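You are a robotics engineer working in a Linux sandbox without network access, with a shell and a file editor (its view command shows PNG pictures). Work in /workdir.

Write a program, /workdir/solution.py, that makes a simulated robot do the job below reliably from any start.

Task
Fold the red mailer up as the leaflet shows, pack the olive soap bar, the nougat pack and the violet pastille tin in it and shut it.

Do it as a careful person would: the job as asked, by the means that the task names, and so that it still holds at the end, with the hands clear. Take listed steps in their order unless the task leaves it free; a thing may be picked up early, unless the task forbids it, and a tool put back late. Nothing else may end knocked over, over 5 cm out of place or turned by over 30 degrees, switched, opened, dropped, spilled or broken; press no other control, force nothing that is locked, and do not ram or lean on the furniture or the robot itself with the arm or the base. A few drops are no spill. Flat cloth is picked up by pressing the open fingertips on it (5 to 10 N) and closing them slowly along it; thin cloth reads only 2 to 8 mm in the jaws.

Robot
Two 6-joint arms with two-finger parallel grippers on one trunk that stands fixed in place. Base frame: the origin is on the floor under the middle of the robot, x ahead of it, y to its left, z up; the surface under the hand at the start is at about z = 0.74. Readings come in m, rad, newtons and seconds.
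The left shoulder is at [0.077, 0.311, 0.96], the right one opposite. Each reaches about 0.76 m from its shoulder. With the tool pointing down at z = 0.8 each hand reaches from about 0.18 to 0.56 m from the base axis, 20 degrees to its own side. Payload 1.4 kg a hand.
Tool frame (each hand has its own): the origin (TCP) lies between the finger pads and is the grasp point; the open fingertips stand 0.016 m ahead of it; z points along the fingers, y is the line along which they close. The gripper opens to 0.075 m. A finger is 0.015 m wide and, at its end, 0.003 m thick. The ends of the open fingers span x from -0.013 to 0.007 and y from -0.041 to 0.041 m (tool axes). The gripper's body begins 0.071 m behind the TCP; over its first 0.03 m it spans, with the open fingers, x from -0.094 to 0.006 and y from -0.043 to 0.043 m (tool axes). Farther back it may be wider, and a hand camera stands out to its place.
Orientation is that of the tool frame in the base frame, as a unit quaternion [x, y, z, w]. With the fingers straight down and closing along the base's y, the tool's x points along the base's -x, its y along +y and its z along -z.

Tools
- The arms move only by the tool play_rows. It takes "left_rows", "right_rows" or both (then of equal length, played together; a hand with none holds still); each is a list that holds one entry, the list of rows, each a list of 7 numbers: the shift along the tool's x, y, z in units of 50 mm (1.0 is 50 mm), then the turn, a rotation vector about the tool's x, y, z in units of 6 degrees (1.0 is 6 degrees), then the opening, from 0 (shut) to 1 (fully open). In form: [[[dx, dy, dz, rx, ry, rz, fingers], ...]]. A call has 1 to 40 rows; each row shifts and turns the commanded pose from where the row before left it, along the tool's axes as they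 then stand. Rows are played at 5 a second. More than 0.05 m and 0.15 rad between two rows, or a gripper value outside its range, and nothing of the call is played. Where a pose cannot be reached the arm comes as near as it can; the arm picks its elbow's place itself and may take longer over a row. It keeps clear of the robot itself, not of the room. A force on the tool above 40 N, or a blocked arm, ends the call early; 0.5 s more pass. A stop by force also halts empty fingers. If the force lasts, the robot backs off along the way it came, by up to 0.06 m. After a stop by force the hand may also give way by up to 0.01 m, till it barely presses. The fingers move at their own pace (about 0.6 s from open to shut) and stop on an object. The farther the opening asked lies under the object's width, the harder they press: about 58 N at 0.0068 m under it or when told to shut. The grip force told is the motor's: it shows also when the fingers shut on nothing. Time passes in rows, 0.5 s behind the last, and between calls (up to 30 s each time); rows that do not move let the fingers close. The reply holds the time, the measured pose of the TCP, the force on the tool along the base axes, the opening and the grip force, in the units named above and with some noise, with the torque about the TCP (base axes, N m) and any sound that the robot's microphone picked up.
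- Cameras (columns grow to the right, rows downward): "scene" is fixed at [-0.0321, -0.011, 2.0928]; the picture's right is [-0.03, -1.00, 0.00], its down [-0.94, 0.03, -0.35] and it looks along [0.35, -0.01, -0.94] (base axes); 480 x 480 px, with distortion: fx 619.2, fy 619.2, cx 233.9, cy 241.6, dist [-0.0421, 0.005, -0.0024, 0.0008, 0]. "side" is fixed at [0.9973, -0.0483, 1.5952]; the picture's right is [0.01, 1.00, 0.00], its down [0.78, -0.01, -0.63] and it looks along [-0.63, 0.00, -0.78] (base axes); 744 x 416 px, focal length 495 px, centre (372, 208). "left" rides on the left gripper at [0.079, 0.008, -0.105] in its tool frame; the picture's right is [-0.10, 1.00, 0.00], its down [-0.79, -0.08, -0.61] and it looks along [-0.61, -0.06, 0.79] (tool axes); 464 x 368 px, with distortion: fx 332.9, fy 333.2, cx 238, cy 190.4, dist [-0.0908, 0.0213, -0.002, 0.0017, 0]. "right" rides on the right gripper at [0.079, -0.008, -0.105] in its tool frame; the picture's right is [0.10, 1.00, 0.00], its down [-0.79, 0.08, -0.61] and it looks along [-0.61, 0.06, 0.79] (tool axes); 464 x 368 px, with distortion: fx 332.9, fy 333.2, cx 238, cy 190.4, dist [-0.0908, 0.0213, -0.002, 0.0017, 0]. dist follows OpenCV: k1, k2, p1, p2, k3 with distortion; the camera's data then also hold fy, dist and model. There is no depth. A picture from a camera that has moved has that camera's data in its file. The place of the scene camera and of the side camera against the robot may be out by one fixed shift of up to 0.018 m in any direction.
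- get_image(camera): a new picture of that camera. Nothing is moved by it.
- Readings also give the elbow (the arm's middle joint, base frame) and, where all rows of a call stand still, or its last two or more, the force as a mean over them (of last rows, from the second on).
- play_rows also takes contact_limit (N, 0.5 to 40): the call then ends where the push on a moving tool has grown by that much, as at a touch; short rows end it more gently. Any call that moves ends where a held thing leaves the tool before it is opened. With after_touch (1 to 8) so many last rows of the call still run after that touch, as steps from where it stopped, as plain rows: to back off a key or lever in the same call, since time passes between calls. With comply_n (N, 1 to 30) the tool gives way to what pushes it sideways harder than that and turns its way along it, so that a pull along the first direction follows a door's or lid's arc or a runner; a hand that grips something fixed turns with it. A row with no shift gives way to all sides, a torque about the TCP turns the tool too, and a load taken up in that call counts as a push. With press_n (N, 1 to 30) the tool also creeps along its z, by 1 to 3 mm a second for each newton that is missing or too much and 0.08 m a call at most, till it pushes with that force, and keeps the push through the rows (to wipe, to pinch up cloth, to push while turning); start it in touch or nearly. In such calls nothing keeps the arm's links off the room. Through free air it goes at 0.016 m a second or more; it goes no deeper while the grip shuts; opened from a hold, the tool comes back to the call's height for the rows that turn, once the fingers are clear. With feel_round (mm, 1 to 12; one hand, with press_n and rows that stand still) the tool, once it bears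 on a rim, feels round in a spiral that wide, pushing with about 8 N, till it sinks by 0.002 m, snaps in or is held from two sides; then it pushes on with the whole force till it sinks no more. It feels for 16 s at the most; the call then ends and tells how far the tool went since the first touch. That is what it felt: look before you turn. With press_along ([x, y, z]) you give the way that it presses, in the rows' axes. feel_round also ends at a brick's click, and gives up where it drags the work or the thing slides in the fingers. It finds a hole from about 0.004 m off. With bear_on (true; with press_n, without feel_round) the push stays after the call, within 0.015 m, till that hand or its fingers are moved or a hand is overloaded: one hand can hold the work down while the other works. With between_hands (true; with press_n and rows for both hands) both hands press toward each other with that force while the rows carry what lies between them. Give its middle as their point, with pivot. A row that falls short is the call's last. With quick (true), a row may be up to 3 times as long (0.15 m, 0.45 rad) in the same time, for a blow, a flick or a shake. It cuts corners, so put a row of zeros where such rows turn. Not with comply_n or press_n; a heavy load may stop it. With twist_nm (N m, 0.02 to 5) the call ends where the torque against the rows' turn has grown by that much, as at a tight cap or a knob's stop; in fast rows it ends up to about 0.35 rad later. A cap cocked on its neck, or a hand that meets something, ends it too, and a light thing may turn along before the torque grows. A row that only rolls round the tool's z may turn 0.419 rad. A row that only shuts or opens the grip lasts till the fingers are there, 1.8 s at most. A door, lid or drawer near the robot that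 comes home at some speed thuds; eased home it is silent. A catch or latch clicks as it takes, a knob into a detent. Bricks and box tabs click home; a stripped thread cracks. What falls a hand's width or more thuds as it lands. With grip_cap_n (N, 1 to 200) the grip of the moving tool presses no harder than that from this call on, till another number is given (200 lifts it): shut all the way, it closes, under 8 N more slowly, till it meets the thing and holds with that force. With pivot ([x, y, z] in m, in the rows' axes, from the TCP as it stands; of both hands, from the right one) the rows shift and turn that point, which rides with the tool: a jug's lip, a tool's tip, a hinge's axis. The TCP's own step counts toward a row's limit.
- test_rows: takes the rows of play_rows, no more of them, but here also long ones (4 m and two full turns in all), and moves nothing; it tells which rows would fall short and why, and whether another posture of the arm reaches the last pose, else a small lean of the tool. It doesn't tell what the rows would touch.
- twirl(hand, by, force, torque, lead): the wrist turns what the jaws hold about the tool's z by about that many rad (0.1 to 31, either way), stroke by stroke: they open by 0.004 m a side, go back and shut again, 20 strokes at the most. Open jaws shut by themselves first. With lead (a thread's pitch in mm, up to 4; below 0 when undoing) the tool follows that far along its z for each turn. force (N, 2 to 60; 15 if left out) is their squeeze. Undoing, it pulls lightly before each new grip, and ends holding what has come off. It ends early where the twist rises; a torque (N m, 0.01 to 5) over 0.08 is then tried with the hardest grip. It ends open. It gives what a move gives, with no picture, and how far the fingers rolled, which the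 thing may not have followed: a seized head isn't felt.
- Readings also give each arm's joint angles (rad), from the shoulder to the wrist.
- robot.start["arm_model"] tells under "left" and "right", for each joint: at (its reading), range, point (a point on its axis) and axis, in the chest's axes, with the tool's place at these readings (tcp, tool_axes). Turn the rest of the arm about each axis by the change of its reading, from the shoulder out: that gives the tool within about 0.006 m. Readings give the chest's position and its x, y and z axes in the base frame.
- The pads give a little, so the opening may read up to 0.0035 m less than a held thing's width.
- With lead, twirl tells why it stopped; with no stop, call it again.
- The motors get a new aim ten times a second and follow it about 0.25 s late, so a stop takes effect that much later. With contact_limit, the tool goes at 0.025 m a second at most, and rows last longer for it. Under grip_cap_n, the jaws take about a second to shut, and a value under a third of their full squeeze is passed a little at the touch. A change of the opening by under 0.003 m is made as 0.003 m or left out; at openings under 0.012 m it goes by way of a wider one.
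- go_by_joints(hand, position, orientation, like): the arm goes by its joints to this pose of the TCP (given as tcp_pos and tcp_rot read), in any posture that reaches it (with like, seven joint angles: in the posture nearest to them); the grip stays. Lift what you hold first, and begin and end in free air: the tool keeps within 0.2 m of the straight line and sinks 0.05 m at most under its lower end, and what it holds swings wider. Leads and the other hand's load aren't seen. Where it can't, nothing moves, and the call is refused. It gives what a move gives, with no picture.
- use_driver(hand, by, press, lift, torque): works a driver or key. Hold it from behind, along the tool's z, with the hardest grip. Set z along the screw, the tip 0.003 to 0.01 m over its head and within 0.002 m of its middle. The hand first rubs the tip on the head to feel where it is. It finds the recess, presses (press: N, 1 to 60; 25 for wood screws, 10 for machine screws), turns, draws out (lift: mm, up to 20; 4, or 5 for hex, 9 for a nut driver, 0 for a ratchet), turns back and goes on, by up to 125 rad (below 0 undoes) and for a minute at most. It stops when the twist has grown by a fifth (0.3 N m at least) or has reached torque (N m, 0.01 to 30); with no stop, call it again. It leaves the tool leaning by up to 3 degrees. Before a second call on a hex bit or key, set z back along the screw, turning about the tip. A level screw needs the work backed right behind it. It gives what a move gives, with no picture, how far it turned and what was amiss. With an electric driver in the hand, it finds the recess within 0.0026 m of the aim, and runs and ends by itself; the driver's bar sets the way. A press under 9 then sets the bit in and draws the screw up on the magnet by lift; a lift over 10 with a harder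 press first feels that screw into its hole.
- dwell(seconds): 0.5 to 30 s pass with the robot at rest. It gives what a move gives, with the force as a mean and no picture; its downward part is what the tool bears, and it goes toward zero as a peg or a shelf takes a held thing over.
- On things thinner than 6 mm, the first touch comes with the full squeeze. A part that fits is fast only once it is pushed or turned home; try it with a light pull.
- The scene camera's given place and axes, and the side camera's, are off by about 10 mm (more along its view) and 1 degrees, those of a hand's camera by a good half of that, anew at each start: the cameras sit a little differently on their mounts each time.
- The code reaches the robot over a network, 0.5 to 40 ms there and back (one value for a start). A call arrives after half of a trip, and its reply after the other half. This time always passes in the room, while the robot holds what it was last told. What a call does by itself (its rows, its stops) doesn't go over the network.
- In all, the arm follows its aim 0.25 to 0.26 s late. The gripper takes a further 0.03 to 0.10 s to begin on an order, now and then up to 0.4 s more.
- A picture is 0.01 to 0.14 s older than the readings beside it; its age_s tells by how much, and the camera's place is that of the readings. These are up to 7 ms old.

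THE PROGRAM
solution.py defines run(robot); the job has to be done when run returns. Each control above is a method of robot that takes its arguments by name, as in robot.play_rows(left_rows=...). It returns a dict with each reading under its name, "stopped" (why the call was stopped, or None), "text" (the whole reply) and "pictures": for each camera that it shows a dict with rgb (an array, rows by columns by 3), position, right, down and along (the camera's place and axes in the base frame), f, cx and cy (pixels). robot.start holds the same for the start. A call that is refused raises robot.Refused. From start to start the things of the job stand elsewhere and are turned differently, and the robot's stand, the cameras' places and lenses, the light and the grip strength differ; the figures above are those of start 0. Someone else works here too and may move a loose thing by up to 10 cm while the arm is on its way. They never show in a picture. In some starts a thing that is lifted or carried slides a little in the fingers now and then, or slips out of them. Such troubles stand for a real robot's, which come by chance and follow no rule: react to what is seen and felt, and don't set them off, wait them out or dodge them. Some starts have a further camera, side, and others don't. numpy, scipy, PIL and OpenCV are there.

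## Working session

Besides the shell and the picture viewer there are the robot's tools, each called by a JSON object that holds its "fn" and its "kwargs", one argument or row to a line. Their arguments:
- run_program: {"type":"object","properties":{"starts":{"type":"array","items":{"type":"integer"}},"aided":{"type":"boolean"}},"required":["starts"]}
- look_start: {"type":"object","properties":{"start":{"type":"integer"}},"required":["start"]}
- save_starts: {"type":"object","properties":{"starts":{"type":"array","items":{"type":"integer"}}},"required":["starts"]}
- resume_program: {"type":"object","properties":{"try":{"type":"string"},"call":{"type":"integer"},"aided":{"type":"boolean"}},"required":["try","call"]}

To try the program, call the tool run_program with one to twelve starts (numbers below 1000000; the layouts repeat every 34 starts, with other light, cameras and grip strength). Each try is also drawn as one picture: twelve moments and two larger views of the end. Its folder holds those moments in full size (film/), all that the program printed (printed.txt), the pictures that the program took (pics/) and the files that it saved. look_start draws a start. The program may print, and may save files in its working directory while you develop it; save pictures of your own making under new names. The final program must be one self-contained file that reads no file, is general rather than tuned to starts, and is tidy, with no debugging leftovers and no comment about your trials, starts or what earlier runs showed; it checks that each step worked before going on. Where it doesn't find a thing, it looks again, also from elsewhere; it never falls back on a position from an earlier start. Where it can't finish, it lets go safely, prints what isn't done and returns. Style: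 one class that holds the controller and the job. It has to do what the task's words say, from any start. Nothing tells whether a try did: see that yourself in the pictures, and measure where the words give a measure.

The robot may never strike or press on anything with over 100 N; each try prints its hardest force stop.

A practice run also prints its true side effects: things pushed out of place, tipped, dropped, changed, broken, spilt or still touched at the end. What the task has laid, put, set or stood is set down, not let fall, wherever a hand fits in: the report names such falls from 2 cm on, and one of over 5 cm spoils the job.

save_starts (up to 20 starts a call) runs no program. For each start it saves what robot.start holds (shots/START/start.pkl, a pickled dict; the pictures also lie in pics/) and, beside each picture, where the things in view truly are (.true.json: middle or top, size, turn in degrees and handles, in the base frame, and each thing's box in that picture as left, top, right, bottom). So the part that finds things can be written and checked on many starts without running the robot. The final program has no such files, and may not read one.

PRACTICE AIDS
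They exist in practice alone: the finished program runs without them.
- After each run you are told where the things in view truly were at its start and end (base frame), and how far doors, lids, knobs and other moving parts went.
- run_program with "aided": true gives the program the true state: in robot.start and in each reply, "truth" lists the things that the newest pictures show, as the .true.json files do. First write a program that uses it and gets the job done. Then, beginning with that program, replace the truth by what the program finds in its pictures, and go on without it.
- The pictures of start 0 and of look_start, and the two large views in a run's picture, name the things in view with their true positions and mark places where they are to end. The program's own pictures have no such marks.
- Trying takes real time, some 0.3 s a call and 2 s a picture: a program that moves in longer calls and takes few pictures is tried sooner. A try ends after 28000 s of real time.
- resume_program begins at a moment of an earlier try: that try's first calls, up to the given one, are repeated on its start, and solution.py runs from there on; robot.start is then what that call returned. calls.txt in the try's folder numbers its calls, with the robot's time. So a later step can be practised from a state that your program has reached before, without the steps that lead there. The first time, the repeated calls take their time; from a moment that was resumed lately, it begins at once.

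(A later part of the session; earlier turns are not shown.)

```bash
cd /workdir; cat src/50_steps* 
```

```text
    # ------------------------------------------------------------------ the walls

    def lift_front(self):
        """Tilts the floor up against the pinned back wall, which starts the back crease, and pinches the front wall."""
        edge, tilt = (-0.1172, 0.03), self.fold['back']
        self.pin('right', 'back', 0.097, 0.0, self.aim(90, 22, 40))
        if tilt < 15:
            first = self.get_under('left', 'floor', edge, 90)
        else:
            self.fold['floor'] = tilt
            self.track('floor')
            first = (max(self.fold['floor'] - 8, 10), 0.018, 0, 0.45, 0, 38, 45)
            pose = self.stroke('floor', edge, 90, first)[0]
            self.travel('left', pose[:3], 0.04 * pose[1][:, 2])
        keys = [(22, 0.006, 2, 0.45, 0, 38, 42), (45, 0.018, 0, 0.45, 0, 38, 45), (92, 0.02, 0, 0.45, 0, 38, 28)]
        self.play({'left': self.stroke('floor', edge, 90, first, *(key for key in keys if key[0] > first[0]), lift=1.5),
                   'right': self.line('right', [(None, None, None, -16 * UP)])})
        self.catch_up('left', self.crease('floor', 92)[0][:, 2])
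        self.wait(7)
        self.play({'left': self.stroke('floor', edge, 90, keys[-1], (64, 0.02, 0, 0.3, 0, 38, 26))})
        self.grip('left', 0.0)
        if self.width('left') < 0.001:
            raise Hindered('the front edge slid off the finger')
        self.fold.update(floor=64, back=64)
        self.shift('right', 0.02 * UP - 0.07 * self.goal['right'][1][:, 2])
        self.park('right')
        self.fold['back'] = 53
        self.play({'left': self.carry('left', 'front', (*self.box, 5, 59, 0), (*self.box, 0, 70, 3), (*self.box, 0, 90, 2))})

    def raise_front(self):
        """Takes the mailer by its front wall, and bends that well over, since card springs back."""
        if self.fold['front'] < 25:
            self.lift_front()
        else:
            self.pinch('left', -1, -0.03, 38)
        box = self.stations['overbend']
        self.play({'left': self.carry('left', 'front', (*box, 0, 90, 1), (*box, 0, 100, 3), (*box, 0, 147, 4))})
        self.wait(12)
        self.play({'left': self.carry('left', 'front', (*box, 0, 86, 1), (*box[:2], -75, 0, 86, 1))})
        self.fold['back'] = 42
        self.let_go('left')
        self.park('left')
        self.track('front', 'back')

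    def raise_back(self):
        """Pins the left side panel, and pushes the lid from behind till the back wall is bent well over."""
        self.slide(self.stations['back'])
        self.pin('left', 'left inner', 0.0, 0.196, self.aim(0, 15), 0.55)
        start = min(self.fold['back'] - 7, 80)
        keys = [(start, 0.208, -0.16, 10, 0, 62), (start, 0.208, -0.085, 10, 0, 62), (90, 0.208, -0.06, 10, 0, 58),
                (120, 0.18, -0.05, 10, 0, 48), (151, 0.135, -0.04, 10, 0, 35)]
        self.travel('right', self.shove('back', keys[0])[0])
        self.settle('right', 0.003)
        self.play({'right': self.shove('back', *keys)})
        self.catch_up('right', self.crease('back', 151)[0][:, 2])
        self.wait(22)
        self.play({'right': self.shove('back', keys[4], keys[3], (86, 0.208, -0.07, 10, 0, 54),
                                       (80, 0.208, -0.19, 10, 0, 54))})
        self.fold['back'] = 85
        self.park('right')
        self.shift('left', 0.08 * UP)
        self.park('left')
        self.track('back')

    def fold_in(self, side, part):
        """Pushes an ear or a wing round from outside and well into the box, and keeps it there a while."""
        s, panel = SIDE[side], f'{side} {part}'
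        a, keys = TUCKS[part]
        keys = [(angle, a, s * b, s * yaw, 0, -62 * s) for angle, b, yaw in keys]
        path, across, home = self.shove(panel, *keys), *(self.crease(panel, angle)[0][:, 2] for angle in (10, keys[-1][0]))
        lead = [(path[0][0] - gap * across, *path[0][1:]) for gap in (0.022, 0.017, 0.012, 0.008, 0.004)]
        self.travel(side, lead[0], 0.04 * path[0][1][:, 2])
        self.settle(side, 0.003)
        if part == 'wing':
            self.play({side: lead})
            self.follow(side, path + path[-1:] * 7, 7)
            self.wait(12)
            self.play({side: self.shove(panel, keys[-1], (80, *keys[-1][1:]))})
        else:
            self.play({side: lead + path + [(*path[-1], home)]})
            self.catch_up(side, home, 5)
            self.wait(12)
        self.fold[panel] = 88 if part == 'wing' else 85
        self.shift(side, -0.09 * self.goal[side][1][:, 2])

    def fold_ears(self, side):
        self.hold(OTHER[side], self.stations[f'{side} ears'], -0.02, 25, 8)
        for part in ('back ear', 'front ear'):
            if self.fold[f'{side} {part}'] < 65:
                self.fold_in(side, part)
        self.let_go(OTHER[side])
        self.park(OTHER[side])
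        self.fold['back'] = min(self.fold['back'], 76)
        self.inspect([side], (0, 0.1, 0.03), (-90, -70, -50, -30), 0, 'back', f'{side} back ear', f'{side} front ear')

    def lift_side(self, side):
        """Gets under a flat side panel and lifts it upright once, so that it stays raised."""
        panel, top, edge = f'{side} outer', f'{side} top', (0.008, SIDE[side] * 0.2238)
        if self.fold[top] + self.fold[f'{side} inner'] < 15:
            under = self.get_under(side, panel, edge, 0)
            upright = (92, 0.018, 0, 0.45, 0, 33, 15)
            self.play({side: self.stroke(panel, edge, 0, under, (25, 0.006, 2, 0.45, 0, 35, 40),
                                         (50, 0.016, 0, 0.45, 0, 34, 38), upright, lift=1.5)})
            self.wait(4)
            self.play({side: self.stroke(panel, edge, 0, upright, (50, 0.016, 0, 0.45, 0, 33, 40),
                                         (50, -0.02, 0, 0.45, 0, 33, 40))})
            self.fold[panel] = 49
            self.track(panel)
            if self.fold[panel] > 25:
                return
            self.fold.update({panel: 0, top: 2 * self.fold[panel]})
            self.track(top)
            if self.fold[top] < 15:
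                raise Hindered(f'the {side} side panel slid off the finger')
        self.pull_side(side)

    def pull_side(self, side):
        """Where only the inner half of a side panel has come up: pinches that and pulls the outer half up by it."""
        s, outer, top, inner = SIDE[side], f'{side} outer', f'{side} top', f'{side} inner'

        def pose(angle, bend, out, opening):
            frame, origin = self.frames(fold={**self.fold, outer: angle, top: bend - self.fold[inner]})[inner]
            return origin + frame @ [0.008, s * (0.208 + out), 0], self.aim(0, 28, s * (angle + bend - 90)), opening

        angle, bend = self.fold[outer], self.fold[top] + self.fold[inner]
        self.travel(side, pose(angle, max(bend, 30), 0.03, 0.45), -0.02 * UP)
        self.settle(side, 0.002)
        self.move(side, pose(angle, max(bend, 30), 0, 0.45), (None, None, 0.0), (None,))
        if not 0.001 < self.width(side) < 0.008:
            raise Hindered(f'the {side} side panel is not in the jaws')
        self.play({side: [pose(*key, 0, 0.0) for key in self.between([(angle, max(bend, 30)), (35, 25), (86, 15)], [4, 4])]})
        self.wait(4)
        self.play({side: [pose(*key) for key in self.between(
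            [(86, 15, 0, 0), (48, 20, 0, 0), (48, 20, 0, 0.45), (48, 20, 0.04, 0.45)], [4, 4, 0.01, 0.15])]})
        self.fold.update({outer: 48, top: 20 - self.fold[inner]})
        self.track(outer, top)
        if self.fold[outer] < 25:
            raise Hindered(f'the {side} side panel does not stay up')

    def nudge_back(self, side):
        """Sets the back wall quite upright, so that its ear doesn't stand in the way of the side wall's top."""
        s = SIDE[side]
        for _ in range(2):
            start = min(self.fold['back'], 74) - 10 + min(self.fold['lid'], 0) / 2
            keys = [(angle, 0.185, 0.11 * s, -10 * s, 0, -62 * s) for angle in (start, 98, 74)]
            path = self.shove('back', *keys[:2])
            self.travel(side, path[0], 0.04 * path[0][1][:, 2])
            self.play({side: path})
            self.catch_up(side, self.crease('back', 98)[0][:, 2], 3)
            self.wait(3)
            self.play({side: self.shove('back', *keys[1:])})
            self.fold['back'] = 83
            self.shift(side, -0.06 * path[0][1][:, 2])
            self.track('back')
            if self.fold['back'] > 78:
                break

    def clasp(self, side, lean, depth, gap=None):
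        """The pose of shut jaws round a rolled side wall, leaning into the box, with the tips so far below its top."""
        s, tilt = SIDE[side], np.radians(lean)
        axes = self.aim(0, 33, s * lean)
        gap = gap or 0.0097 * np.cos(tilt) + depth * np.sin(tilt)
        return self.at(0.01, s * (0.0948 + depth * np.sin(tilt)), 0.0645 - depth) - gap / 2 * s * axes[:, 1], axes, 0.0, FREE

    def stand_side(self, side):
        """Poses in which a hand stands a raised side panel upright and rolls its inner half over the ears."""
        s, panel, start = SIDE[side], f'{side} outer', self.fold[f'{side} outer'] - 14
        keys = [(0, 0.034, 0, 20, 2), (30, 0.034, 0.5, 20, 3.5), (60, 0.034, 0.76, 18, 3), (90, 0.036, 0.7, 10, 3),
                (120, 0.042, 0.68, -4, 3), (150, 0.05, 0.58, -14, 2)]
        if self.fold[f'{side} top'] + self.fold[f'{side} inner'] < 45:
            return self.shove(panel, (start, 0, 0.2 * s, 0, 33, -52 * s), (60, 0, 0.197 * s, 0, 33, -42 * s),
                              (90, 0, 0.197 * s, 0, 33, -20 * s)) + self.roll_over(side, *keys)
        path = []
        for angle, roll, push in self.between([(np.clip(start, 25, 70), 54, 0), (75, 45, 1.5), (94, 25, 2)], [4, 4, 1]):
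            frame, origin = self.crease(panel, angle)
            axes = self.aim(0, 33, -s * roll)
            path.append((origin + frame @ [0, s * 0.145, -CARD / 2] - s * 0.68 * JAW / 2 * axes[:, 1], axes, 0.68,
                         push * frame[:, 2]))
        return path + self.roll_over(side, (80, 0.035, 0.7, 16, 3), *keys[-3:])

    def roll_side(self, side):
        """Rolls a side panel up and over the ears, and works its tabs into the floor's slots."""
        panels, holder = [f'{side} {part}' for part in ('outer', 'top', 'inner')], OTHER[side]
        first = not self.latched[holder]
        front = 83 if first else 90
        self.hold(holder, self.stations[f'{side} wall'], front=front)
        if self.fold[panels[0]] < 20:
            self.lift_side(side)
        if first:
            self.fold['front'] = front
            self.play({holder: self.carry(holder, 'front', (*self.box, 0, 90, 13))})
            self.nudge_back(side)
        path = self.stand_side(side)
        self.travel(side, path[0], 0.04 * path[0][1][:, 2])
        self.play({side: path})
        self.fold.update(dict.fromkeys(panels, 90))
        self.move(side, (*self.clasp(side, 14, 0.034, 0.04)[:2], 0.58), step=0.008)
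        self.seat_tabs(side)
        self.let_go(holder)
        self.park(holder)
        self.track(*panels, hand=side)
        if self.fold[panels[0]] > 80 and self.fold[panels[1]] + self.fold[panels[2]] > 160:
            self.press_top(side)
        self.seating = None
        self.park(side)
        self.track(*panels)

    def seat_tabs(self, side):
        """Squeezes the rolled wall, so that its tabs come over their slots, and rocks the jaws till they click in."""
        self.seating = side
        self.play({side: [self.clasp(side, 14, 0.036, 0.03)] * 3}, grip_cap_n=45)
        self.move(side, self.clasp(side, 14, 0.038))
        for press in (7, 7, 9, 11, 13):
            self.move(side, (None, None, None, FREE), (None, None, (self.width(side) + 0.005) / JAW), (None,))
            self.move(side, (*self.clasp(side, 2, 0.036)[:2], 0.013 / JAW, FREE), step=0.003)
            self.grip(side, 0.0)
            self.move(side, (*self.clasp(side, 14, 0.036)[:3], -press * UP), step=0.003)
            if self.latched[side]:
                break
        self.move(side, (None, None, None, FREE), (None, None, (self.width(side) + 0.005) / JAW), (None,))
        self.move(side, (None, None, 0.6), (None,), grip_cap_n=200)
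        self.let_go(side, 0.8)
        if not self.latched[side]:
            self.move(side, (self.goal[side][0] + 0.06 * UP, None, 1.0))

    def press_top(self, side):
        """Presses the top of a rolled wall home."""
        b = SIDE[side] * 0.0875
        self.move(side, (self.at(0, b, 0.076), self.aim(0, 33), 0.0))
        self.settle(side)
        self.move(side, (self.at(0, b, 0.069),), (None, None, None, -16 * UP), (None,), step=0.005)
        self.shift(side, 0.05 * UP)

    # ------------------------------------------------------------------ the lid

    def fold_wing(self, side):
        self.hold(OTHER[side], self.stations[f'{side} wing'])
        self.fold_in(side, 'wing')
        self.wings_in.add(side)
        self.let_go(OTHER[side])
        self.park(OTHER[side])
        self.inspect([side], (0.04, 0.09, 0.11), (0, -15, -30, 15), 45, f'{side} wing', 'lid')

    def on_flap(self, hand, *keys):
        """Poses in which the pad of the upper finger bears on the tuck flap from outside.

        Each key gives: the flap's angle, how far the lid gives way, the tool's angle from upright, the tips'
        distance from the crease, the gap of the jaws, and the pushes down and toward the back."""
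        s, back, path = SIDE[hand], turn('z', self.box[2])[:, 0], []
        for flap, lid, lean, reach, gap, down, push in self.between(keys, [5, 5, 5, 0.008, 0.008, 2, 2]):
            frame, origin = self.frames(fold={**self.fold, 'flap': flap, 'lid': self.fold['lid'] + lid})['flap']
            axes = self.aim(-90 * s, 36, s * lean)
            clear = (0.058 - reach) * np.sin(np.radians(max(lean - flap - lid, 0)))
            path.append((origin + frame @ [0.2216 + reach, 0.015 * s, -0.002] + s * (clear - gap / 2) * axes[:, 1],
                         axes, gap / JAW, push * back - down * UP))
        return path

    def fold_flap(self, hand):
        """Pinches the tuck flap and breaks its crease, then presses its end down till it is bent well over."""
        self.slide(self.stations['lid'])
        start = self.fold['flap']
        if start < 30:
            path = []
            for flap, back, down in self.between([(start, 0, 0), (start, 0, 7), (start + 20, 2.5, 7), (50, 1.5, 6),
                                                  (78, 0.5, 4), (42, 0, 0)], [5, 1, 3.5]):
                frame, origin = self.crease('flap', flap)
                path.append((origin + frame @ [0.2336, 0.015 * SIDE[hand], 0],
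                             frame @ turn('y', 90) @ self.lean(-90 * SIDE[hand], 36), 0.0,
                             back * turn('z', self.box[2])[:, 0] - down * UP))
            self.come_to(hand, (path[0][0] - 0.06 * path[0][1][:, 2], path[0][1], 0.6), FREE, 0.008)
            self.move(hand, path[0][:2])
            self.settle(hand, 0.002)
            self.grip(hand, 0.0)
            if self.width(hand) < 0.001:
                raise Hindered('the tuck flap is not in the jaws')
            self.play({hand: path[:-8]})
            self.wait(3)
            self.play({hand: path[-8:] + self.on_flap(hand, *[(36, 0, 42, 0.012, 0.014, 0, 0)] * 3,
                                                      (36, 0, 42, 0.052, 0.014, 0, 0))})
            start = 42
        else:
            pose = self.on_flap(hand, (start - 8, 0, min(start, 70), 0.052, 0.025, 0, 0))[0]
            self.travel(hand, pose, 0.03 * pose[1][:, 2])
            self.settle(hand, 0.002)
        keys = [(start - 6, 0, min(start, 70), 0.052, 0.014, 0, 0), (start - 2, 1, min(start + 20, 76), 0.052, 0.02, 1.5, 0.5),
                (max(start, 66), 3, 76, 0.053, 0.02, 4, 0.5), (90, 5, 72, 0.052, 0.02, 4, 0.5),
                (110, 3, 68, 0.048, 0.02, 3.5, 1), (123, 2, 67, 0.047, 0.02, 3, 1.3)]
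        self.play({hand: self.on_flap(hand, *keys)})
        self.wait(8)
        self.play({hand: self.on_flap(hand, keys[-1], (95, 1, 66, 0.046, 0.02, 0, 0), (60, 0, 64, 0.048, 0.02, 0, 0),
                                      (60, 0, 64, 0.085, 0.02, 0, 0))})
        self.fold['flap'] = 73
        self.inspect([hand], (0.04, 0.05, 0.15), (-75, -60, -90, -45), 65, 'flap', 'lid')

    def astride(self, hand, *keys):
        """Poses in which the jaws stand astride the corner between lid and tuck flap.

        Each key gives: the angles of lid and flap, the front finger's distance from the flap's crease, and the pushes
        toward the lid's crease and round it."""
        s, path = SIDE[hand], []
        for lid, flap, reach, down, push in self.between(keys, [4, 5, 0.005, 2, 2]):
            lean = np.interp(lid, [10, 20, 40, 56, 70], [2, 5, 15, 27, 35])
            frames = self.frames(fold={**self.fold, 'lid': lid, 'flap': flap})
            axes, (frame, origin) = self.aim(-90 * s, 36, s * lean), frames['lid']
            front = frames['flap'][1] + frames['flap'][0] @ [0.2216 + reach, 0.012 * s, -0.002]
            gap = ((front - origin) @ frame[:, 2] + 0.002) / -(s * axes[:, 1] @ frame[:, 2])
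            gap = min(gap + 0.0006 * max(115 - flap, 0), 0.056)
            path.append((front + gap / 2 * s * axes[:, 1], axes, gap / JAW, frame @ [-down, 0, push]))
        return path

    def lower_lid(self, hand):
        """Keeps the tuck flap bent between the jaws while they lower the lid, till the flap is inside the front wall."""
        flap, lid = self.fold['flap'], min(self.fold['lid'], 40)
        keys = [(self.fold['lid'] + 2, flap, 0.046, 0, 0), (lid + 5, max(95, flap), 0.046, 2.5, 0), (lid + 3, 112, 0.042, 2.5, 0),
                (lid + 2, 122, 0.036, 2.5, 0), (lid + 6, 122, 0.036, 3, 2.5), (max(lid + 7, 20), 122, 0.036, 2.5, 3.5)]
        tip, axes, opening, _ = self.astride(hand, keys[0])[0]
        self.come_to(hand, (tip - 0.012 * axes[:, 2], axes, opening), -0.01 * UP, 0.002)
        self.play({hand: self.line(hand, [(tip,)], 0.008) + self.astride(hand, *keys)})
        for key in [(42, 122, 0.035, 2, 3.5), (57, 121, 0.034, 2, 3.5), (70, 120, 0.032, 1.5, 3.5)]:
            if key[0] > keys[-1][0]:
                self.play({hand: self.astride(hand, keys[-1], key)})
                keys.append(key)
            if key[0] < 60 and self.lag(hand) @ self.crease('lid', key[0])[0][:, 2] > 0.02:
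                self.wings_in.clear()
                raise Hindered('a wing of the lid catches on a side wall')
        self.catch_up(hand, self.crease('lid', 70)[0][:, 2], 7)

    def on_lid(self, hand, *keys):
        """Poses in which the rear finger bears on the lid.

        Each key gives: the lid's angle, the gap of the jaws, the tool's angle from upright and the push."""
        s, path = SIDE[hand], []
        for lid, gap, lean, push in self.between(keys, [4, 0.008, 5, 2]):
            axes, (frame, origin) = self.aim(-90 * s, 36, s * lean), self.crease('lid', lid)
            path.append((origin + frame @ [0.1896, 0.012 * s, -CARD / 2] - gap / 2 * s * axes[:, 1], axes, gap / JAW,
                         push * frame[:, 2]))
        return path

    def shut_lid(self, hand):
        """Lowers the lid, presses it home, and looks from both sides whether it stays shut with flap and wings inside."""
        self.slide(self.stations['lid'])
        if self.fold['lid'] < 62:
            self.lower_lid(hand)
            push = np.linalg.norm(self.goal[hand][3])
            keys = [(70, 0.037, 35, push), (74, 0.045, 14, push), (78, 0.065, 5, push), (91, 0.07, 0, 11)]
        else:
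            keys = [(self.fold['lid'] - 12, 0.07, 0, 0), (self.fold['lid'], 0.07, 0, 0), (91, 0.07, 0, 13)]
            self.come_to(hand, self.on_lid(hand, keys[0])[0][:3], -0.02 * UP, 0.003)
        self.play({hand: self.on_lid(hand, *keys)})
        self.wait(30)
        self.fold.update(lid=90, flap=90)
        self.shift(hand, 0.06 * UP)
        self.wait(5)
        views = self.inspect([hand, OTHER[hand]], (-0.02, 0.05, 0.05), (-75, -60, -90, -45), 60,
                             'lid', 'flap', 'left wing', 'right wing')
        self.shut = self.fold['lid'] > (72 if views else 84) and sum(map(self.gape, views)) < 15e-6
        if not self.shut:
            self.fold['lid'] = min(self.fold['lid'], 84)

    def gape(self, view):
        """The area (m^2) of the black hole that shows at the lid's near front corner while the lid is ajar."""
        corner = self.at(-0.045, 0.08 * SIDE[view['name']], 0.066)
        pixel, red = np.linalg.norm(corner - view['place']) / view['f'], view['light'][..., 0]
        near = cv2.circle(np.zeros(red.shape, 'u1'), self.project(view, corner).astype(int).tolist(), int(0.014 / pixel), 1, -1)
        usual = np.median(red[self.silhouette(view, self.frames()) > 0])
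        return (near * (red < usual / 4)).sum() * pixel ** 2
```

```bash
cd /workdir; cat src/40_fold* src/42_plan* src/60_job*
```

```text
    # ------------------------------------------------------------------ strokes

    def crease(self, panel, angle):
        """A panel's rotation and shift, as frames gives them, were it folded to this angle."""
        return self.frames(fold={**self.fold, panel: angle})[panel]

    @staticmethod
    def between(keys, steps):
        """Values from key to key, no step in any column larger than the one given for it."""
        keys = np.array(keys, float)
        values = [keys[0]] if len(keys) == 1 else []
        for key, following in zip(keys, keys[1:]):
            count = int(np.ceil((np.abs(following - key) / steps).max() - 1e-6))
            values += list(np.linspace(key, following, max(count, 1) + 1)[1:])
        return values

    def stroke(self, panel, edge, yaw, *keys, lift=0.0):
        """Poses in which the pad of the outer finger takes a panel round by a point (a, b) of its edge.

        The tool's yaw is about the one given. Each key gives: the panel's angle, how far the fingertip's leading
        corner reaches past the edge, the push toward the crease, the jaws' opening, and the tool's skew against
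        the edge, its pitch, and its roll toward the crease."""
        inward = -PANELS[panel][1]
        sense = inward @ turn('z', yaw)[:, 1]
        path = []
        for angle, bite, push, opening, skew, pitch, roll in self.between(keys, [4, 0.005, 3, 0.15, 7.5, 7.5, 7.5]):
            frame, origin = self.crease(panel, angle)
            axes = self.aim(yaw + sense * skew, pitch, sense * roll)
            corner = origin + frame @ [*edge, 0] + bite * self.aim(yaw, 0, sense * roll)[:, 2]
            across = axes[:, 1] * np.sign(axes[:, 1] @ frame @ (inward + UP))
            path.append((corner + 0.01 * axes[:, 0] + opening * JAW / 2 * across, axes, opening,
                         frame @ (push * inward + lift * UP)))
        return path

    def touch(self, panel, fold, spot, axes, opening=0.0, finger=0):
        """The pose in which the fingers touch a panel from outside at a spot (a, b), with the creases as in fold.

        With open jaws, finger is the side (tool y) of the one that touches."""
        fold = {**self.fold, **fold}
        family = [panel]
        for name, (parent, *_) in PANELS.items():
            if parent in family and abs(fold[name]) < 15:
                family.append(name)
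        outlines = [PANELS[name][3][:, :2].astype('f') for name in family]
        frame, origin = self.frames(fold=fold)[panel]
        points = self.finger_points(0.0)
        points = points[points[:, 1] * finger >= 0] @ axes.T @ frame + [*spot, 0]
        depth = next((point[2] for point in points[np.argsort(-points[:, 2])] if any(
            cv2.pointPolygonTest(outline, point[:2].tolist(), True) > -0.001 for outline in outlines)), 0.0)
        return origin + frame @ [*spot, -depth - CARD / 2] - finger * opening * JAW / 2 * axes[:, 1], axes, opening

    def shove(self, panel, *keys):
        """Poses in which the shut fingers push a panel round from outside.

        Each key gives: the panel's angle, the spot (a, b) of the pattern that the tips are at, and the tool's yaw,
        pitch and roll."""
        return [self.touch(panel, {panel: angle}, (a, b), self.aim(*lean))
                for angle, a, b, *lean in self.between(keys, [4, 0.012, 0.012, 7, 7, 7])]

    def roll_over(self, side, *keys):
        """Poses in which the inner finger takes a standing side wall's inner half over and down into the box.

        Each key gives: that half's angle from upright, the finger's distance from its crease, the jaws' opening,
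        the tool's roll toward the box and the finger's push."""
        s = SIDE[side]
        path = []
        for angle, reach, opening, roll, push in self.between(keys, [6, 0.006, 0.12, 6, 2]):
            fold = {f'{side} outer': 91, f'{side} top': min(angle, 90), f'{side} inner': max(angle - 90, 0)}
            pose = self.touch(f'{side} inner', fold, (0.0, s * (0.163 + reach)), self.aim(0, 33, -s * roll), opening, -s)
            path.append((*pose, push * self.frames(fold={**self.fold, **fold})[f'{side} inner'][0][:, 2]))
        return path

    def come_to(self, hand, pose, approach, within):
        """Brings a hand to a pose close to the mailer while nothing holds that, and sees that it is still there."""
        self.travel(hand, pose, approach)
        self.settle(hand, within)
        box, fold = self.box, dict(self.fold)
        self.track()
        if np.linalg.norm(self.box[:2] - box[:2]) > 0.01 or abs(wrap(self.box[2] - box[2])) > 5:
            raise Hindered('the mailer is no longer where it was')
        self.box, self.fold = box, fold

    def pin(self, hand, panel, a, b, axes, opening=0.0, force=16.0):
        """Presses a panel flat with the fingertips."""
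        frame, origin = self.frames()[panel]
        self.come_to(hand, (origin + frame @ [a, b, 0.014], axes, opening), -0.025 * UP, 0.003)
        self.move(hand, (self.at(a, b, CARD),), (None, None, None, -force * UP), step=0.006)

    def get_under(self, hand, panel, edge, yaw, push=5.5):
        """Gets a finger under the edge of a flat panel while the other hand pins the blank.

        The fingertip rocks on the table: one corner lifts the edge by friction, then the other turns in under it.
        Gives the last key of that stroke."""
        holder = OTHER[hand]
        way, crease = PANELS[panel][1:3]
        inward = turn('z', self.box[2]) @ -way
        per_mm = np.degrees(0.001 / (way[:2] @ edge - crease))
        keys = [(0, 0.0015, push, 0.55, 18, -12, 12), (8 * per_mm, 0, push, 0.55, 18, 14, 12),
                (8 * per_mm, 0, push, 0.55, -10, 20, 25), (20 * per_mm, 0, 3, 0.5, -4, 36, 36)]
        tip, axes, opening, _ = self.stroke(panel, edge, yaw, keys[0])[0]
        self.travel(hand, (tip + 0.008 * (UP - inward), axes, opening), -0.03 * UP)
        self.settle(hand)
        self.move(hand, (tip - 0.008 * inward, None, None, -5 * UP), (tip, None, None, 2 * inward - 5 * UP), step=0.004)
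        pressing = self.goal[holder][3][2] * UP
        self.play({hand: self.line(hand, [(None, None, None, push * inward - 4 * UP)]),
                   holder: self.line(holder, [(None, None, None, pressing - push / 3 * inward)])})
        if (tip - self.pose(hand)[0]) @ inward > 0.004:
            self.move(hand, (None, None, None, (push + 2) * inward - 3 * UP))
        path = self.stroke(panel, edge, yaw, *keys)
        downs = np.interp(np.arange(len(path)), [-1, 3, 7, len(path) - 1], [4, 2, 1, 0])
        self.play({hand: [(*pose[:3], pose[3] - down * UP) for pose, down in zip(path, downs)]})
        return keys[-1]

    def carry(self, hand, panel, *keys):
        """Poses in which a hand that pinches a panel moves the mailer.

        Each key gives: the mailer's pose, the floor's tilt, the panel's angle and the push down on the table."""
        frame, origin = self.frames()[panel]
        tip, axes, opening, force = self.goal[hand]
        tip, axes = frame.T @ (tip - origin), frame.T @ axes
        start = (*self.box, self.fold['floor'], self.fold[panel], -force[2])
        path = []
        for *box, self.fold['floor'], self.fold[panel], press in self.between([start, *keys], [0.012, 0.012, 4, 4, 4, 2]):
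            self.box = np.array(box)
            frame, origin = self.frames()[panel]
            path.append((origin + frame @ tip, frame @ axes, opening, -press * UP))
        return path

    def pinch_pose(self, box, side, b, pitch):
        """The pose of jaws round the front wall, with their camera to one side and b off the middle toward it."""
        frame, origin = self.frames(box)['front']
        return origin + frame @ [-0.092, side * b, 0], frame @ turn('y', -90) @ self.lean(-90 * side, pitch)

    def pinch(self, hand, *grip):
        """Pinches the raised front wall from its free edge."""
        tip, axes = self.pinch_pose(self.box, *grip)
        out = -self.frames()['front'][0][:, 0]
        self.come_to(hand, (tip + 0.04 * out, axes, 0.4), -0.02 * out, 0.002)
        self.move(hand, (tip,), (None, None, 0.0), (None,))
        if not 0.001 < self.width(hand) < 0.008:
            raise Hindered('the front wall is not in the jaws')

    def grip_lasts(self, hand, grip, boxes, space):
        """Through how many of these poses a hand can take the mailer in one grip; the fraction tells how easily."""
        tip, axes = self.pinch_pose(np.zeros(3), *grip)
        card = KDTree(self.card_points(np.zeros(3)))
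        ease = np.minimum.accumulate(np.min(
            [self.ease_at(hand, boxes, tip + up * UP, axes, space, card)[0] for up in (0, 0.06)], axis=0))
        return (ease > 0.03).sum() + min(ease[ease > 0.03].min(initial=1), 0.5)

    def slide(self, to):
        """Brings the mailer to a pose by its front wall, in as many grips as the arms' reach demands."""
        for _ in range(4):
            if np.linalg.norm(to[:2] - self.box[:2]) < 0.012 and abs(to[2] - self.box[2]) < 5:
                return
            boxes, space = np.linspace(self.box, to, 13), self.free_space(self.clutter())
            lasts, hand, grip = max((self.grip_lasts(hand, grip, boxes, space), hand, grip) for hand in SIDE
                                    for grip in itertools.product((1, -1), (0.045, 0), (10, 25, 40)))
            if lasts < 3:
                break
            self.pinch(hand, *grip)
            self.play({hand: self.carry(hand, 'front', (*boxes[int(lasts) - 1], 0, self.fold['front'], 1))})
            self.let_go(hand)
            self.park(hand)
            self.track()
            if lasts > len(boxes):
                return
        raise Hindered('the mailer is out of reach')

    def hold(self, hand, to, b=0.05, pitch=40.0, force=13.0, front=90.0):
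        """Takes the mailer by its front wall, b toward the hand's side, slides it to a pose and presses it down."""
        grip = (SIDE[hand], b, pitch)
        if self.grip_lasts(hand, grip, self.box[None], self.free_space(self.clutter())) < 1:
            self.slide(to)
        self.pinch(hand, *grip)
        self.play({hand: self.carry(hand, 'front', (*to, 0, front, 1), (*to, 0, front, force))})
        self.track()

    def let_go(self, hand, opening=0.4):
        self.move(hand, (None, None, None, FREE), (None, None, opening), (None,), (self.goal[hand][0] + 0.07 * UP,))

    def depth_in_blank(self, points, panels=PANELS):
        """How far inside these panels of the flat blank points (a, b) lie; below zero: how far outside."""
        cell, half = 0.002, 200
        shape = np.zeros((2 * half + 1,) * 2, 'u1')
        for name in panels:
            cv2.fillPoly(shape, [np.round(PANELS[name][3][:, :2] / cell + half).astype('i')], 1)
        shape = cv2.morphologyEx(shape, cv2.MORPH_CLOSE, np.ones((3, 3), 'u1'))
        depth = distance_transform_edt(shape) - distance_transform_edt(1 - shape)
        return self.sample(depth, np.clip(points / cell + half, 0, 2 * half)) * cell

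    def stances(self, hand, nook, boxes, space):
        """The best ways for a fingertip to stand in a nook while the blank goes through these poses.

        Gives for each the tool's axes, and pose by pose the motors' angles and how easily it is taken."""
        tips = boxes * [1, 1, 0] + about(2, np.radians(boxes[:, 2])) @ [nook[0] / 1000, nook[1] / 1000, TABLE]
        leans = np.array(list(itertools.product(SIDE[hand] * np.arange(-120, 61, 20), (0, -12, 12, -24, 24, -34, 34))))
        axes = np.array([self.lean(yaw, 0, roll) for yaw, roll in leans])[:, None]
        room = np.minimum(self.room_on_table(tips).min(axis=0), space(tips + 0.016 * UP) - 0.008)
        ease = np.minimum(self.ease(hand, tips, axes, space), 10 * room)
        ease[:, 0] = np.minimum(ease[:, 0], self.ease(hand, tips[0] + 0.04 * UP, axes[:, 0], space))
        ease = np.minimum.accumulate(np.minimum(ease, 0.3 - np.abs(leans[:, 1:]) / 200), axis=1)
        best = np.argsort(-(ease > 0.06).sum(axis=1) - np.maximum(ease, 0).mean(axis=1))[:8]
        return axes[best, 0], self.motor_joints(hand, tips, axes[best])[0], ease[best]

    def nook_grip(self, boxes):
        """Through how many of these poses two fingertips can take the blank between them, and their nooks and axes."""
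        card, frames = self.card_points(), self.frames()
        space = self.free_space(self.clutter(), card[card[:, 2] > TABLE + 0.02])
        nooks = [nook for nook in NOOKS if frames[nook[3]][0][2, 2] > 0.99]
        stances = {(hand, nook): self.stances(hand, nook, boxes, space) for hand in SIDE for nook in nooks}
        best = (0, 0, None)
        for left, right in itertools.permutations(nooks, 2):
            way = np.degrees(np.arctan2(left[1] - right[1], left[0] - right[0]))
            slant = max(abs(wrap(way - left[2])), abs(wrap(way + 180 - right[2])))
            if slant > 46:
                continue
            axes, joints, ease = zip(stances['left', left], stances['right', right])
            apart = self.apart({'left': joints[0][:, None], 'right': joints[1]})
            ease = np.minimum.accumulate(np.minimum(np.minimum(ease[0][:, None], ease[1]), 5 * apart), axis=-1)
            lasts = (ease > 0.06).sum(axis=-1)
            scores = lasts * (1 - max(slant - 36, 0) / 25) + 10 * np.where(ease > 0.06, ease, 0.3).min(axis=-1) * (lasts > 0)
            i, j = np.unravel_index(scores.argmax(), scores.shape)
            best = max(best, (scores[i, j], lasts[i, j], {'left': (left, axes[0][i]), 'right': (right, axes[1][j])}),
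                       key=lambda choice: choice[0])
        return best[1:]

    def drag(self, boxes, grip):
        """Slides the flat blank through these poses between two fingertips that stand on the table in its nooks."""
        def place(hand, out=0.0):
            (a, b, heading, _), axes = grip[hand]
            return self.at(a / 1000, b / 1000, 0) + out * turn('z', self.box[2] + heading)[:, 0] + 0.0025 * axes[:, 0]

        def push(hand):
            across = place(OTHER[hand]) - place(hand)
            return 3 * across / np.linalg.norm(across) - 3.5 * UP

        for hand in SIDE:
            self.come_to(hand, (place(hand, 0.014) + 0.012 * UP, grip[hand][1], 0.0), -0.03 * UP, 0.002)
        paths = {hand: self.line(hand, [(place(hand, 0.014),), (None, None, None, -3.5 * UP), (None,),
                                        (place(hand), None, None, push(hand)), (None,)], 0.0061) for hand in SIDE}
        self.play(paths)
        paths = {hand: [path[-1]] for hand, path in paths.items()}
        for self.box in self.between(boxes, [0.008, 0.008, 2.5]):
            for hand, path in paths.items():
                way = place(hand) - path[-1][0]
                path.append((place(hand), grip[hand][1], 0.0, push(hand) + 2.5 * way / (np.linalg.norm(way) + 0.001)))
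        self.play(paths)
        self.play({hand: self.line(hand, [(None, None, None, FREE), (place(hand, 0.008) + 0.008 * UP,),
                                          (place(hand, 0.008) + 0.04 * UP,)]) for hand in SIDE})


    # ------------------------------------------------------------------ where the work is done

    def blank_outline(self, box, panels=PANELS):
        return np.vstack([self.rim[name][0][::3] for name in panels]) @ turn('z', box[2]).T + [*box[:2], 0]

    def ease_at(self, hand, boxes, tip, axes, space, card):
        """For the mailer at each of these poses: how easily a hand takes a pose that goes with it, and by which joints."""
        turns, places = about(2, np.radians(boxes[:, 2])), boxes * [1, 1, 0]
        tip, axes = places + turns @ tip, turns @ axes
        joints = self.motor_joints(hand, tip, axes)[0]
        links = (self.forward(hand, joints + self.offset[hand])[2][:, 2:] - places[:, None]) @ turns
        return np.minimum(self.ease(hand, tip, axes, space), 0.1 + 12 * (card.query(links)[0].min(axis=1) - 0.04)), joints

    def plan_station(self, name, space):
        """The mailer's pose in which the arms most easily reach all that a step asks, with room on the table."""
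        headings, sweep, aside, standing, worker, holding, working = STATIONS[name]
        m = -1 if name.startswith('right') else 1
        hands = (OTHER[worker], worker)[::m]
        boxes = np.array(list(itertools.product(np.arange(0.33, 0.49, 0.01), np.arange(-0.13, 0.131, 0.01), headings))) * [1, 1, m]
        card = KDTree(self.card_points(np.zeros(3), {**dict.fromkeys(PANELS, 0), 'back': 85 * standing}))
        margins, joints, footing = [], {}, [(-0.045, 0.09, 0), (-0.045, -0.09, 0)]
        for hand, poses in zip(hands, (holding, working)):
            for pose in np.reshape(poses, (-1, 6)) * [0.001, 0.001 * m, 0.001, m, 1, m]:
                ease, joints[hand] = self.ease_at(hand, boxes, pose[:3] + TABLE * UP, self.lean(*pose[3:]), space, card)
                margins += [ease, 0.2 + 10 * self.apart(joints)] if len(joints) > 1 and name != 'packing' else [ease]
                footing += [pose[:3]] * int(pose[2] < 0.005)
        outline = np.vstack([PANELS[panel][3] for panel in PANELS if name == 'blank' or 'inner' in panel])
        for points, edges, turns in ((np.array(footing), slice(4), [0]), (outline, slice(2, 4), sweep)):
            for turned in turns:
                placed = points @ about(2, -np.radians(boxes[:, 2] + turned)) + (boxes * [1, 1, 0])[:, None]
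                margins.append(0.1 + 15 * self.room_on_table(placed)[edges].min(axis=(0, 2)))
        usual = [0.41, (self.left + self.right) / 2 + aside, boxes[:, 2].mean()]
        return boxes[((np.maximum(0.3 - np.array(margins), 0) ** 3).sum(axis=0) + (boxes - usual) ** 2 @ [0.3, 0.5, 2e-5]).argmin()]

    def way_of_blank(self):
        """Poses by which the flat blank goes to its station, turning about its middle."""
        middle, goal = np.array([0.043, 0, 0]), self.stations['blank']
        start, end = (box[:2] + (turn('z', box[2]) @ middle)[:2] for box in (self.box, goal))
        turns = self.box[2] + wrap(goal[2] - self.box[2]) * np.linspace(0, 1, 25)
        way = []
        for t, heading in zip(np.linspace(0, 1, 25), turns):
            box = np.r_[start + (end - start) * t - (turn('z', heading) @ middle)[:2], heading]
            _, _, mat, leaflet = np.minimum(self.room_on_table(self.blank_outline(box)).min(axis=1) - 0.015, 0)
            way.append(box + np.array([leaflet, -mat, 0]) * (0 < t < 1))
        return way

    def clear_of_work(self, points, steps):
        """How far points on the table keep from what the mailer, and the fingers at its edges, sweep in these steps."""
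        def local(boxes):
            return np.array([(points[..., :2] - box[:2]) @ turn('z', box[2])[:2, :2] for box in boxes])

        way = self.way_of_blank() if 'blank' in steps else [self.box]
        a, b = np.moveaxis(local(self.between([way[-1], *map(self.stations.get, steps)], [0.02, 0.02, 6])), -1, 0)
        gaps = [np.hypot(np.maximum(np.abs(a) - 0.056, 0), np.maximum(np.abs(b) - 0.226, 0))]
        if 'blank' in steps:
            gaps.append(-self.depth_in_blank(local(way)))
        for step, finger in {'blank': (-0.135, 0.03), 'right wall': (0.008, -0.24), 'left wall': (0.008, 0.24)}.items():
            if step in steps:
                gaps.append(np.linalg.norm(local([self.stations[step]]) - finger, axis=-1) - 0.022)
        return np.vstack(gaps).min(axis=0)

    # ------------------------------------------------------------------ the job

    def place_blank(self):
        """Drags the flat blank as far along the way to its station as one grip lasts."""
        way = np.array(self.way_of_blank())
        lasts, grip = self.nook_grip(way)
        if lasts < 3:
            raise Hindered('the blank is out of reach')
        self.drag(way[:lasts], grip)
        self.park(*SIDE)
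        self.track()

    def blank_is_placed(self):
        miss = self.stations['blank'] - self.box
        return np.linalg.norm(miss[:2]) < 0.018 and abs(wrap(miss[2])) < 8

    def next_step(self):
        """The first step that is not done, as far as is seen."""
        fold = self.fold
        if not self.stations:
            return Step('finding the blank', self.calibrate)
        for name in GOODS:
            if name not in self.goods and name not in self.carried:
                return Step(f'finding the {name}', lambda: self.find(name))
        if fold['front'] < 60:
            stations = ('blank', 'overbend', 'back')
            if not self.blank_is_placed():
                return Step('turning the blank', self.place_blank, (), stations)
            return Step('raising the front wall', self.raise_front, ('floor', 'front', 'back'), stations)
        if fold['back'] < 55:
            return Step('raising the back wall', self.raise_back, ('front', 'back', 'lid'), ('back',))
        for side in SIDE:
            ears = (f'{side} front ear', f'{side} back ear')
            if fold[f'{side} outer'] < 25 and min(map(fold.get, ears)) < 60:
                return Step(f'folding the {side} ears', lambda: self.fold_ears(side), ('front', 'back', *ears), (f'{side} ears',))
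        for side in ('right', 'left'):
            if not self.latched[side]:
                creases = ('front', 'back', f'{side} outer', f'{side} top', f'{side} inner')
                return Step(f'locking the {side} wall', lambda: self.roll_side(side), creases, (f'{side} wall',))
        for name in GOODS:
            if name not in self.packed:
                return Step(f'packing the {name}', lambda: self.pack(name), ('lid',))
        if fold['lid'] < 35:
            for side in SIDE:
                if side not in self.wings_in or fold[f'{side} wing'] < 65:
                    return Step(f'folding the {side} wing', lambda: self.fold_wing(side), ('lid', f'{side} wing'))
            if fold['flap'] < 58:
                return Step('folding the tuck flap', lambda: self.fold_flap('left'), ('lid', 'flap'))
        if not self.shut:
            return Step('shutting the lid', lambda: self.shut_lid('left'), ('lid', 'flap', 'left wing', 'right wing'))
        return None

    def make_room(self, stations):
        """The step that gets one of the goods out of the way of the work at these stations, if any is in it."""
        order = list(STATIONS)
        later = order[order.index(stations[0]):order.index('packing')]
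        for name, pose in self.goods.items():
            if self.clear_of_work(self.outline(name, pose), stations).min() < 0.002:
                return Step(f'moving the {name} aside', lambda: self.move_aside(name, stations, later))
        return None

    def withdraw(self):
        """Puts back any of the goods that is in the jaws, lets go of everything and takes both hands out of the way."""
        self.goal = {hand: (*self.pose(hand), self.goal[hand][2], FREE) for hand in SIDE}
        self.trim, self.seating = dict.fromkeys(SIDE, np.zeros(6)), None
        if self.load and self.width(self.load.hand) > 0.008:
            with contextlib.suppress(Hindered, self.robot.Refused):
                self.set_down(*self.load[:4], -0.085 * UP)
        load, self.load = self.load, None
        for hand in SIDE:
            tip, axes, _, _ = self.goal[hand]
            back = tip - 0.05 * axes[:, 2]
            release = [(None, None, min(self.width(hand) / JAW + 0.3, 1.0)), (None,), (None,)]
            ways = [release, [(back,), (back + 0.06 * UP,)]] if self.surroundings()(tip) < 0.07 else []
            if load and load.hand == hand and self.width(hand) > 0.008:
                ways = [[(np.r_[tip[:2], TABLE + 0.012],)], release, [(np.r_[tip[:2], TABLE + 0.11],)]]
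            for way in ways:
                with contextlib.suppress(Hindered, self.robot.Refused):
                    self.move(hand, *way, grip_cap_n=200 if way is ways[-1] else 10)
        for hand in SIDE:
            with contextlib.suppress(Hindered, self.robot.Refused):
                self.park(hand)

    def recover(self, creases):
        """After a mishap: gets clear, and looks at the mailer anew; the goods will be looked for again."""
        self.withdraw()
        if self.stations:
            self.fold['floor'], self.goods = 0.0, {}
            with contextlib.suppress(Hindered):
                self.track(*creases)

    def do(self):
        """Takes step after step, each till it is seen to be done, and gives up on one that fails time and again."""
        attempts = collections.Counter()
        while step := self.next_step():
            step = step.stations and self.make_room(step.stations) or step
            attempts[step.what] += 1
            if attempts[step.what] > 8:
                self.withdraw()
                print(f'Not done: {step.what}, and all that comes after it.')
                return
            try:
                step.action()
            except (Hindered, self.robot.Refused) as trouble:
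                print(f'While {step.what}: {trouble}')
                self.recover(step.creases)
        self.withdraw()
        astray = [panel for panel in ('flap', 'left wing', 'right wing') if self.fold[panel] < 60]
        print(f"Not done: tucking in the lid's {' and '.join(astray)}." if astray else 'The mailer is folded, packed and shut.')


def run(robot):
    MailerJob(robot).do()
```

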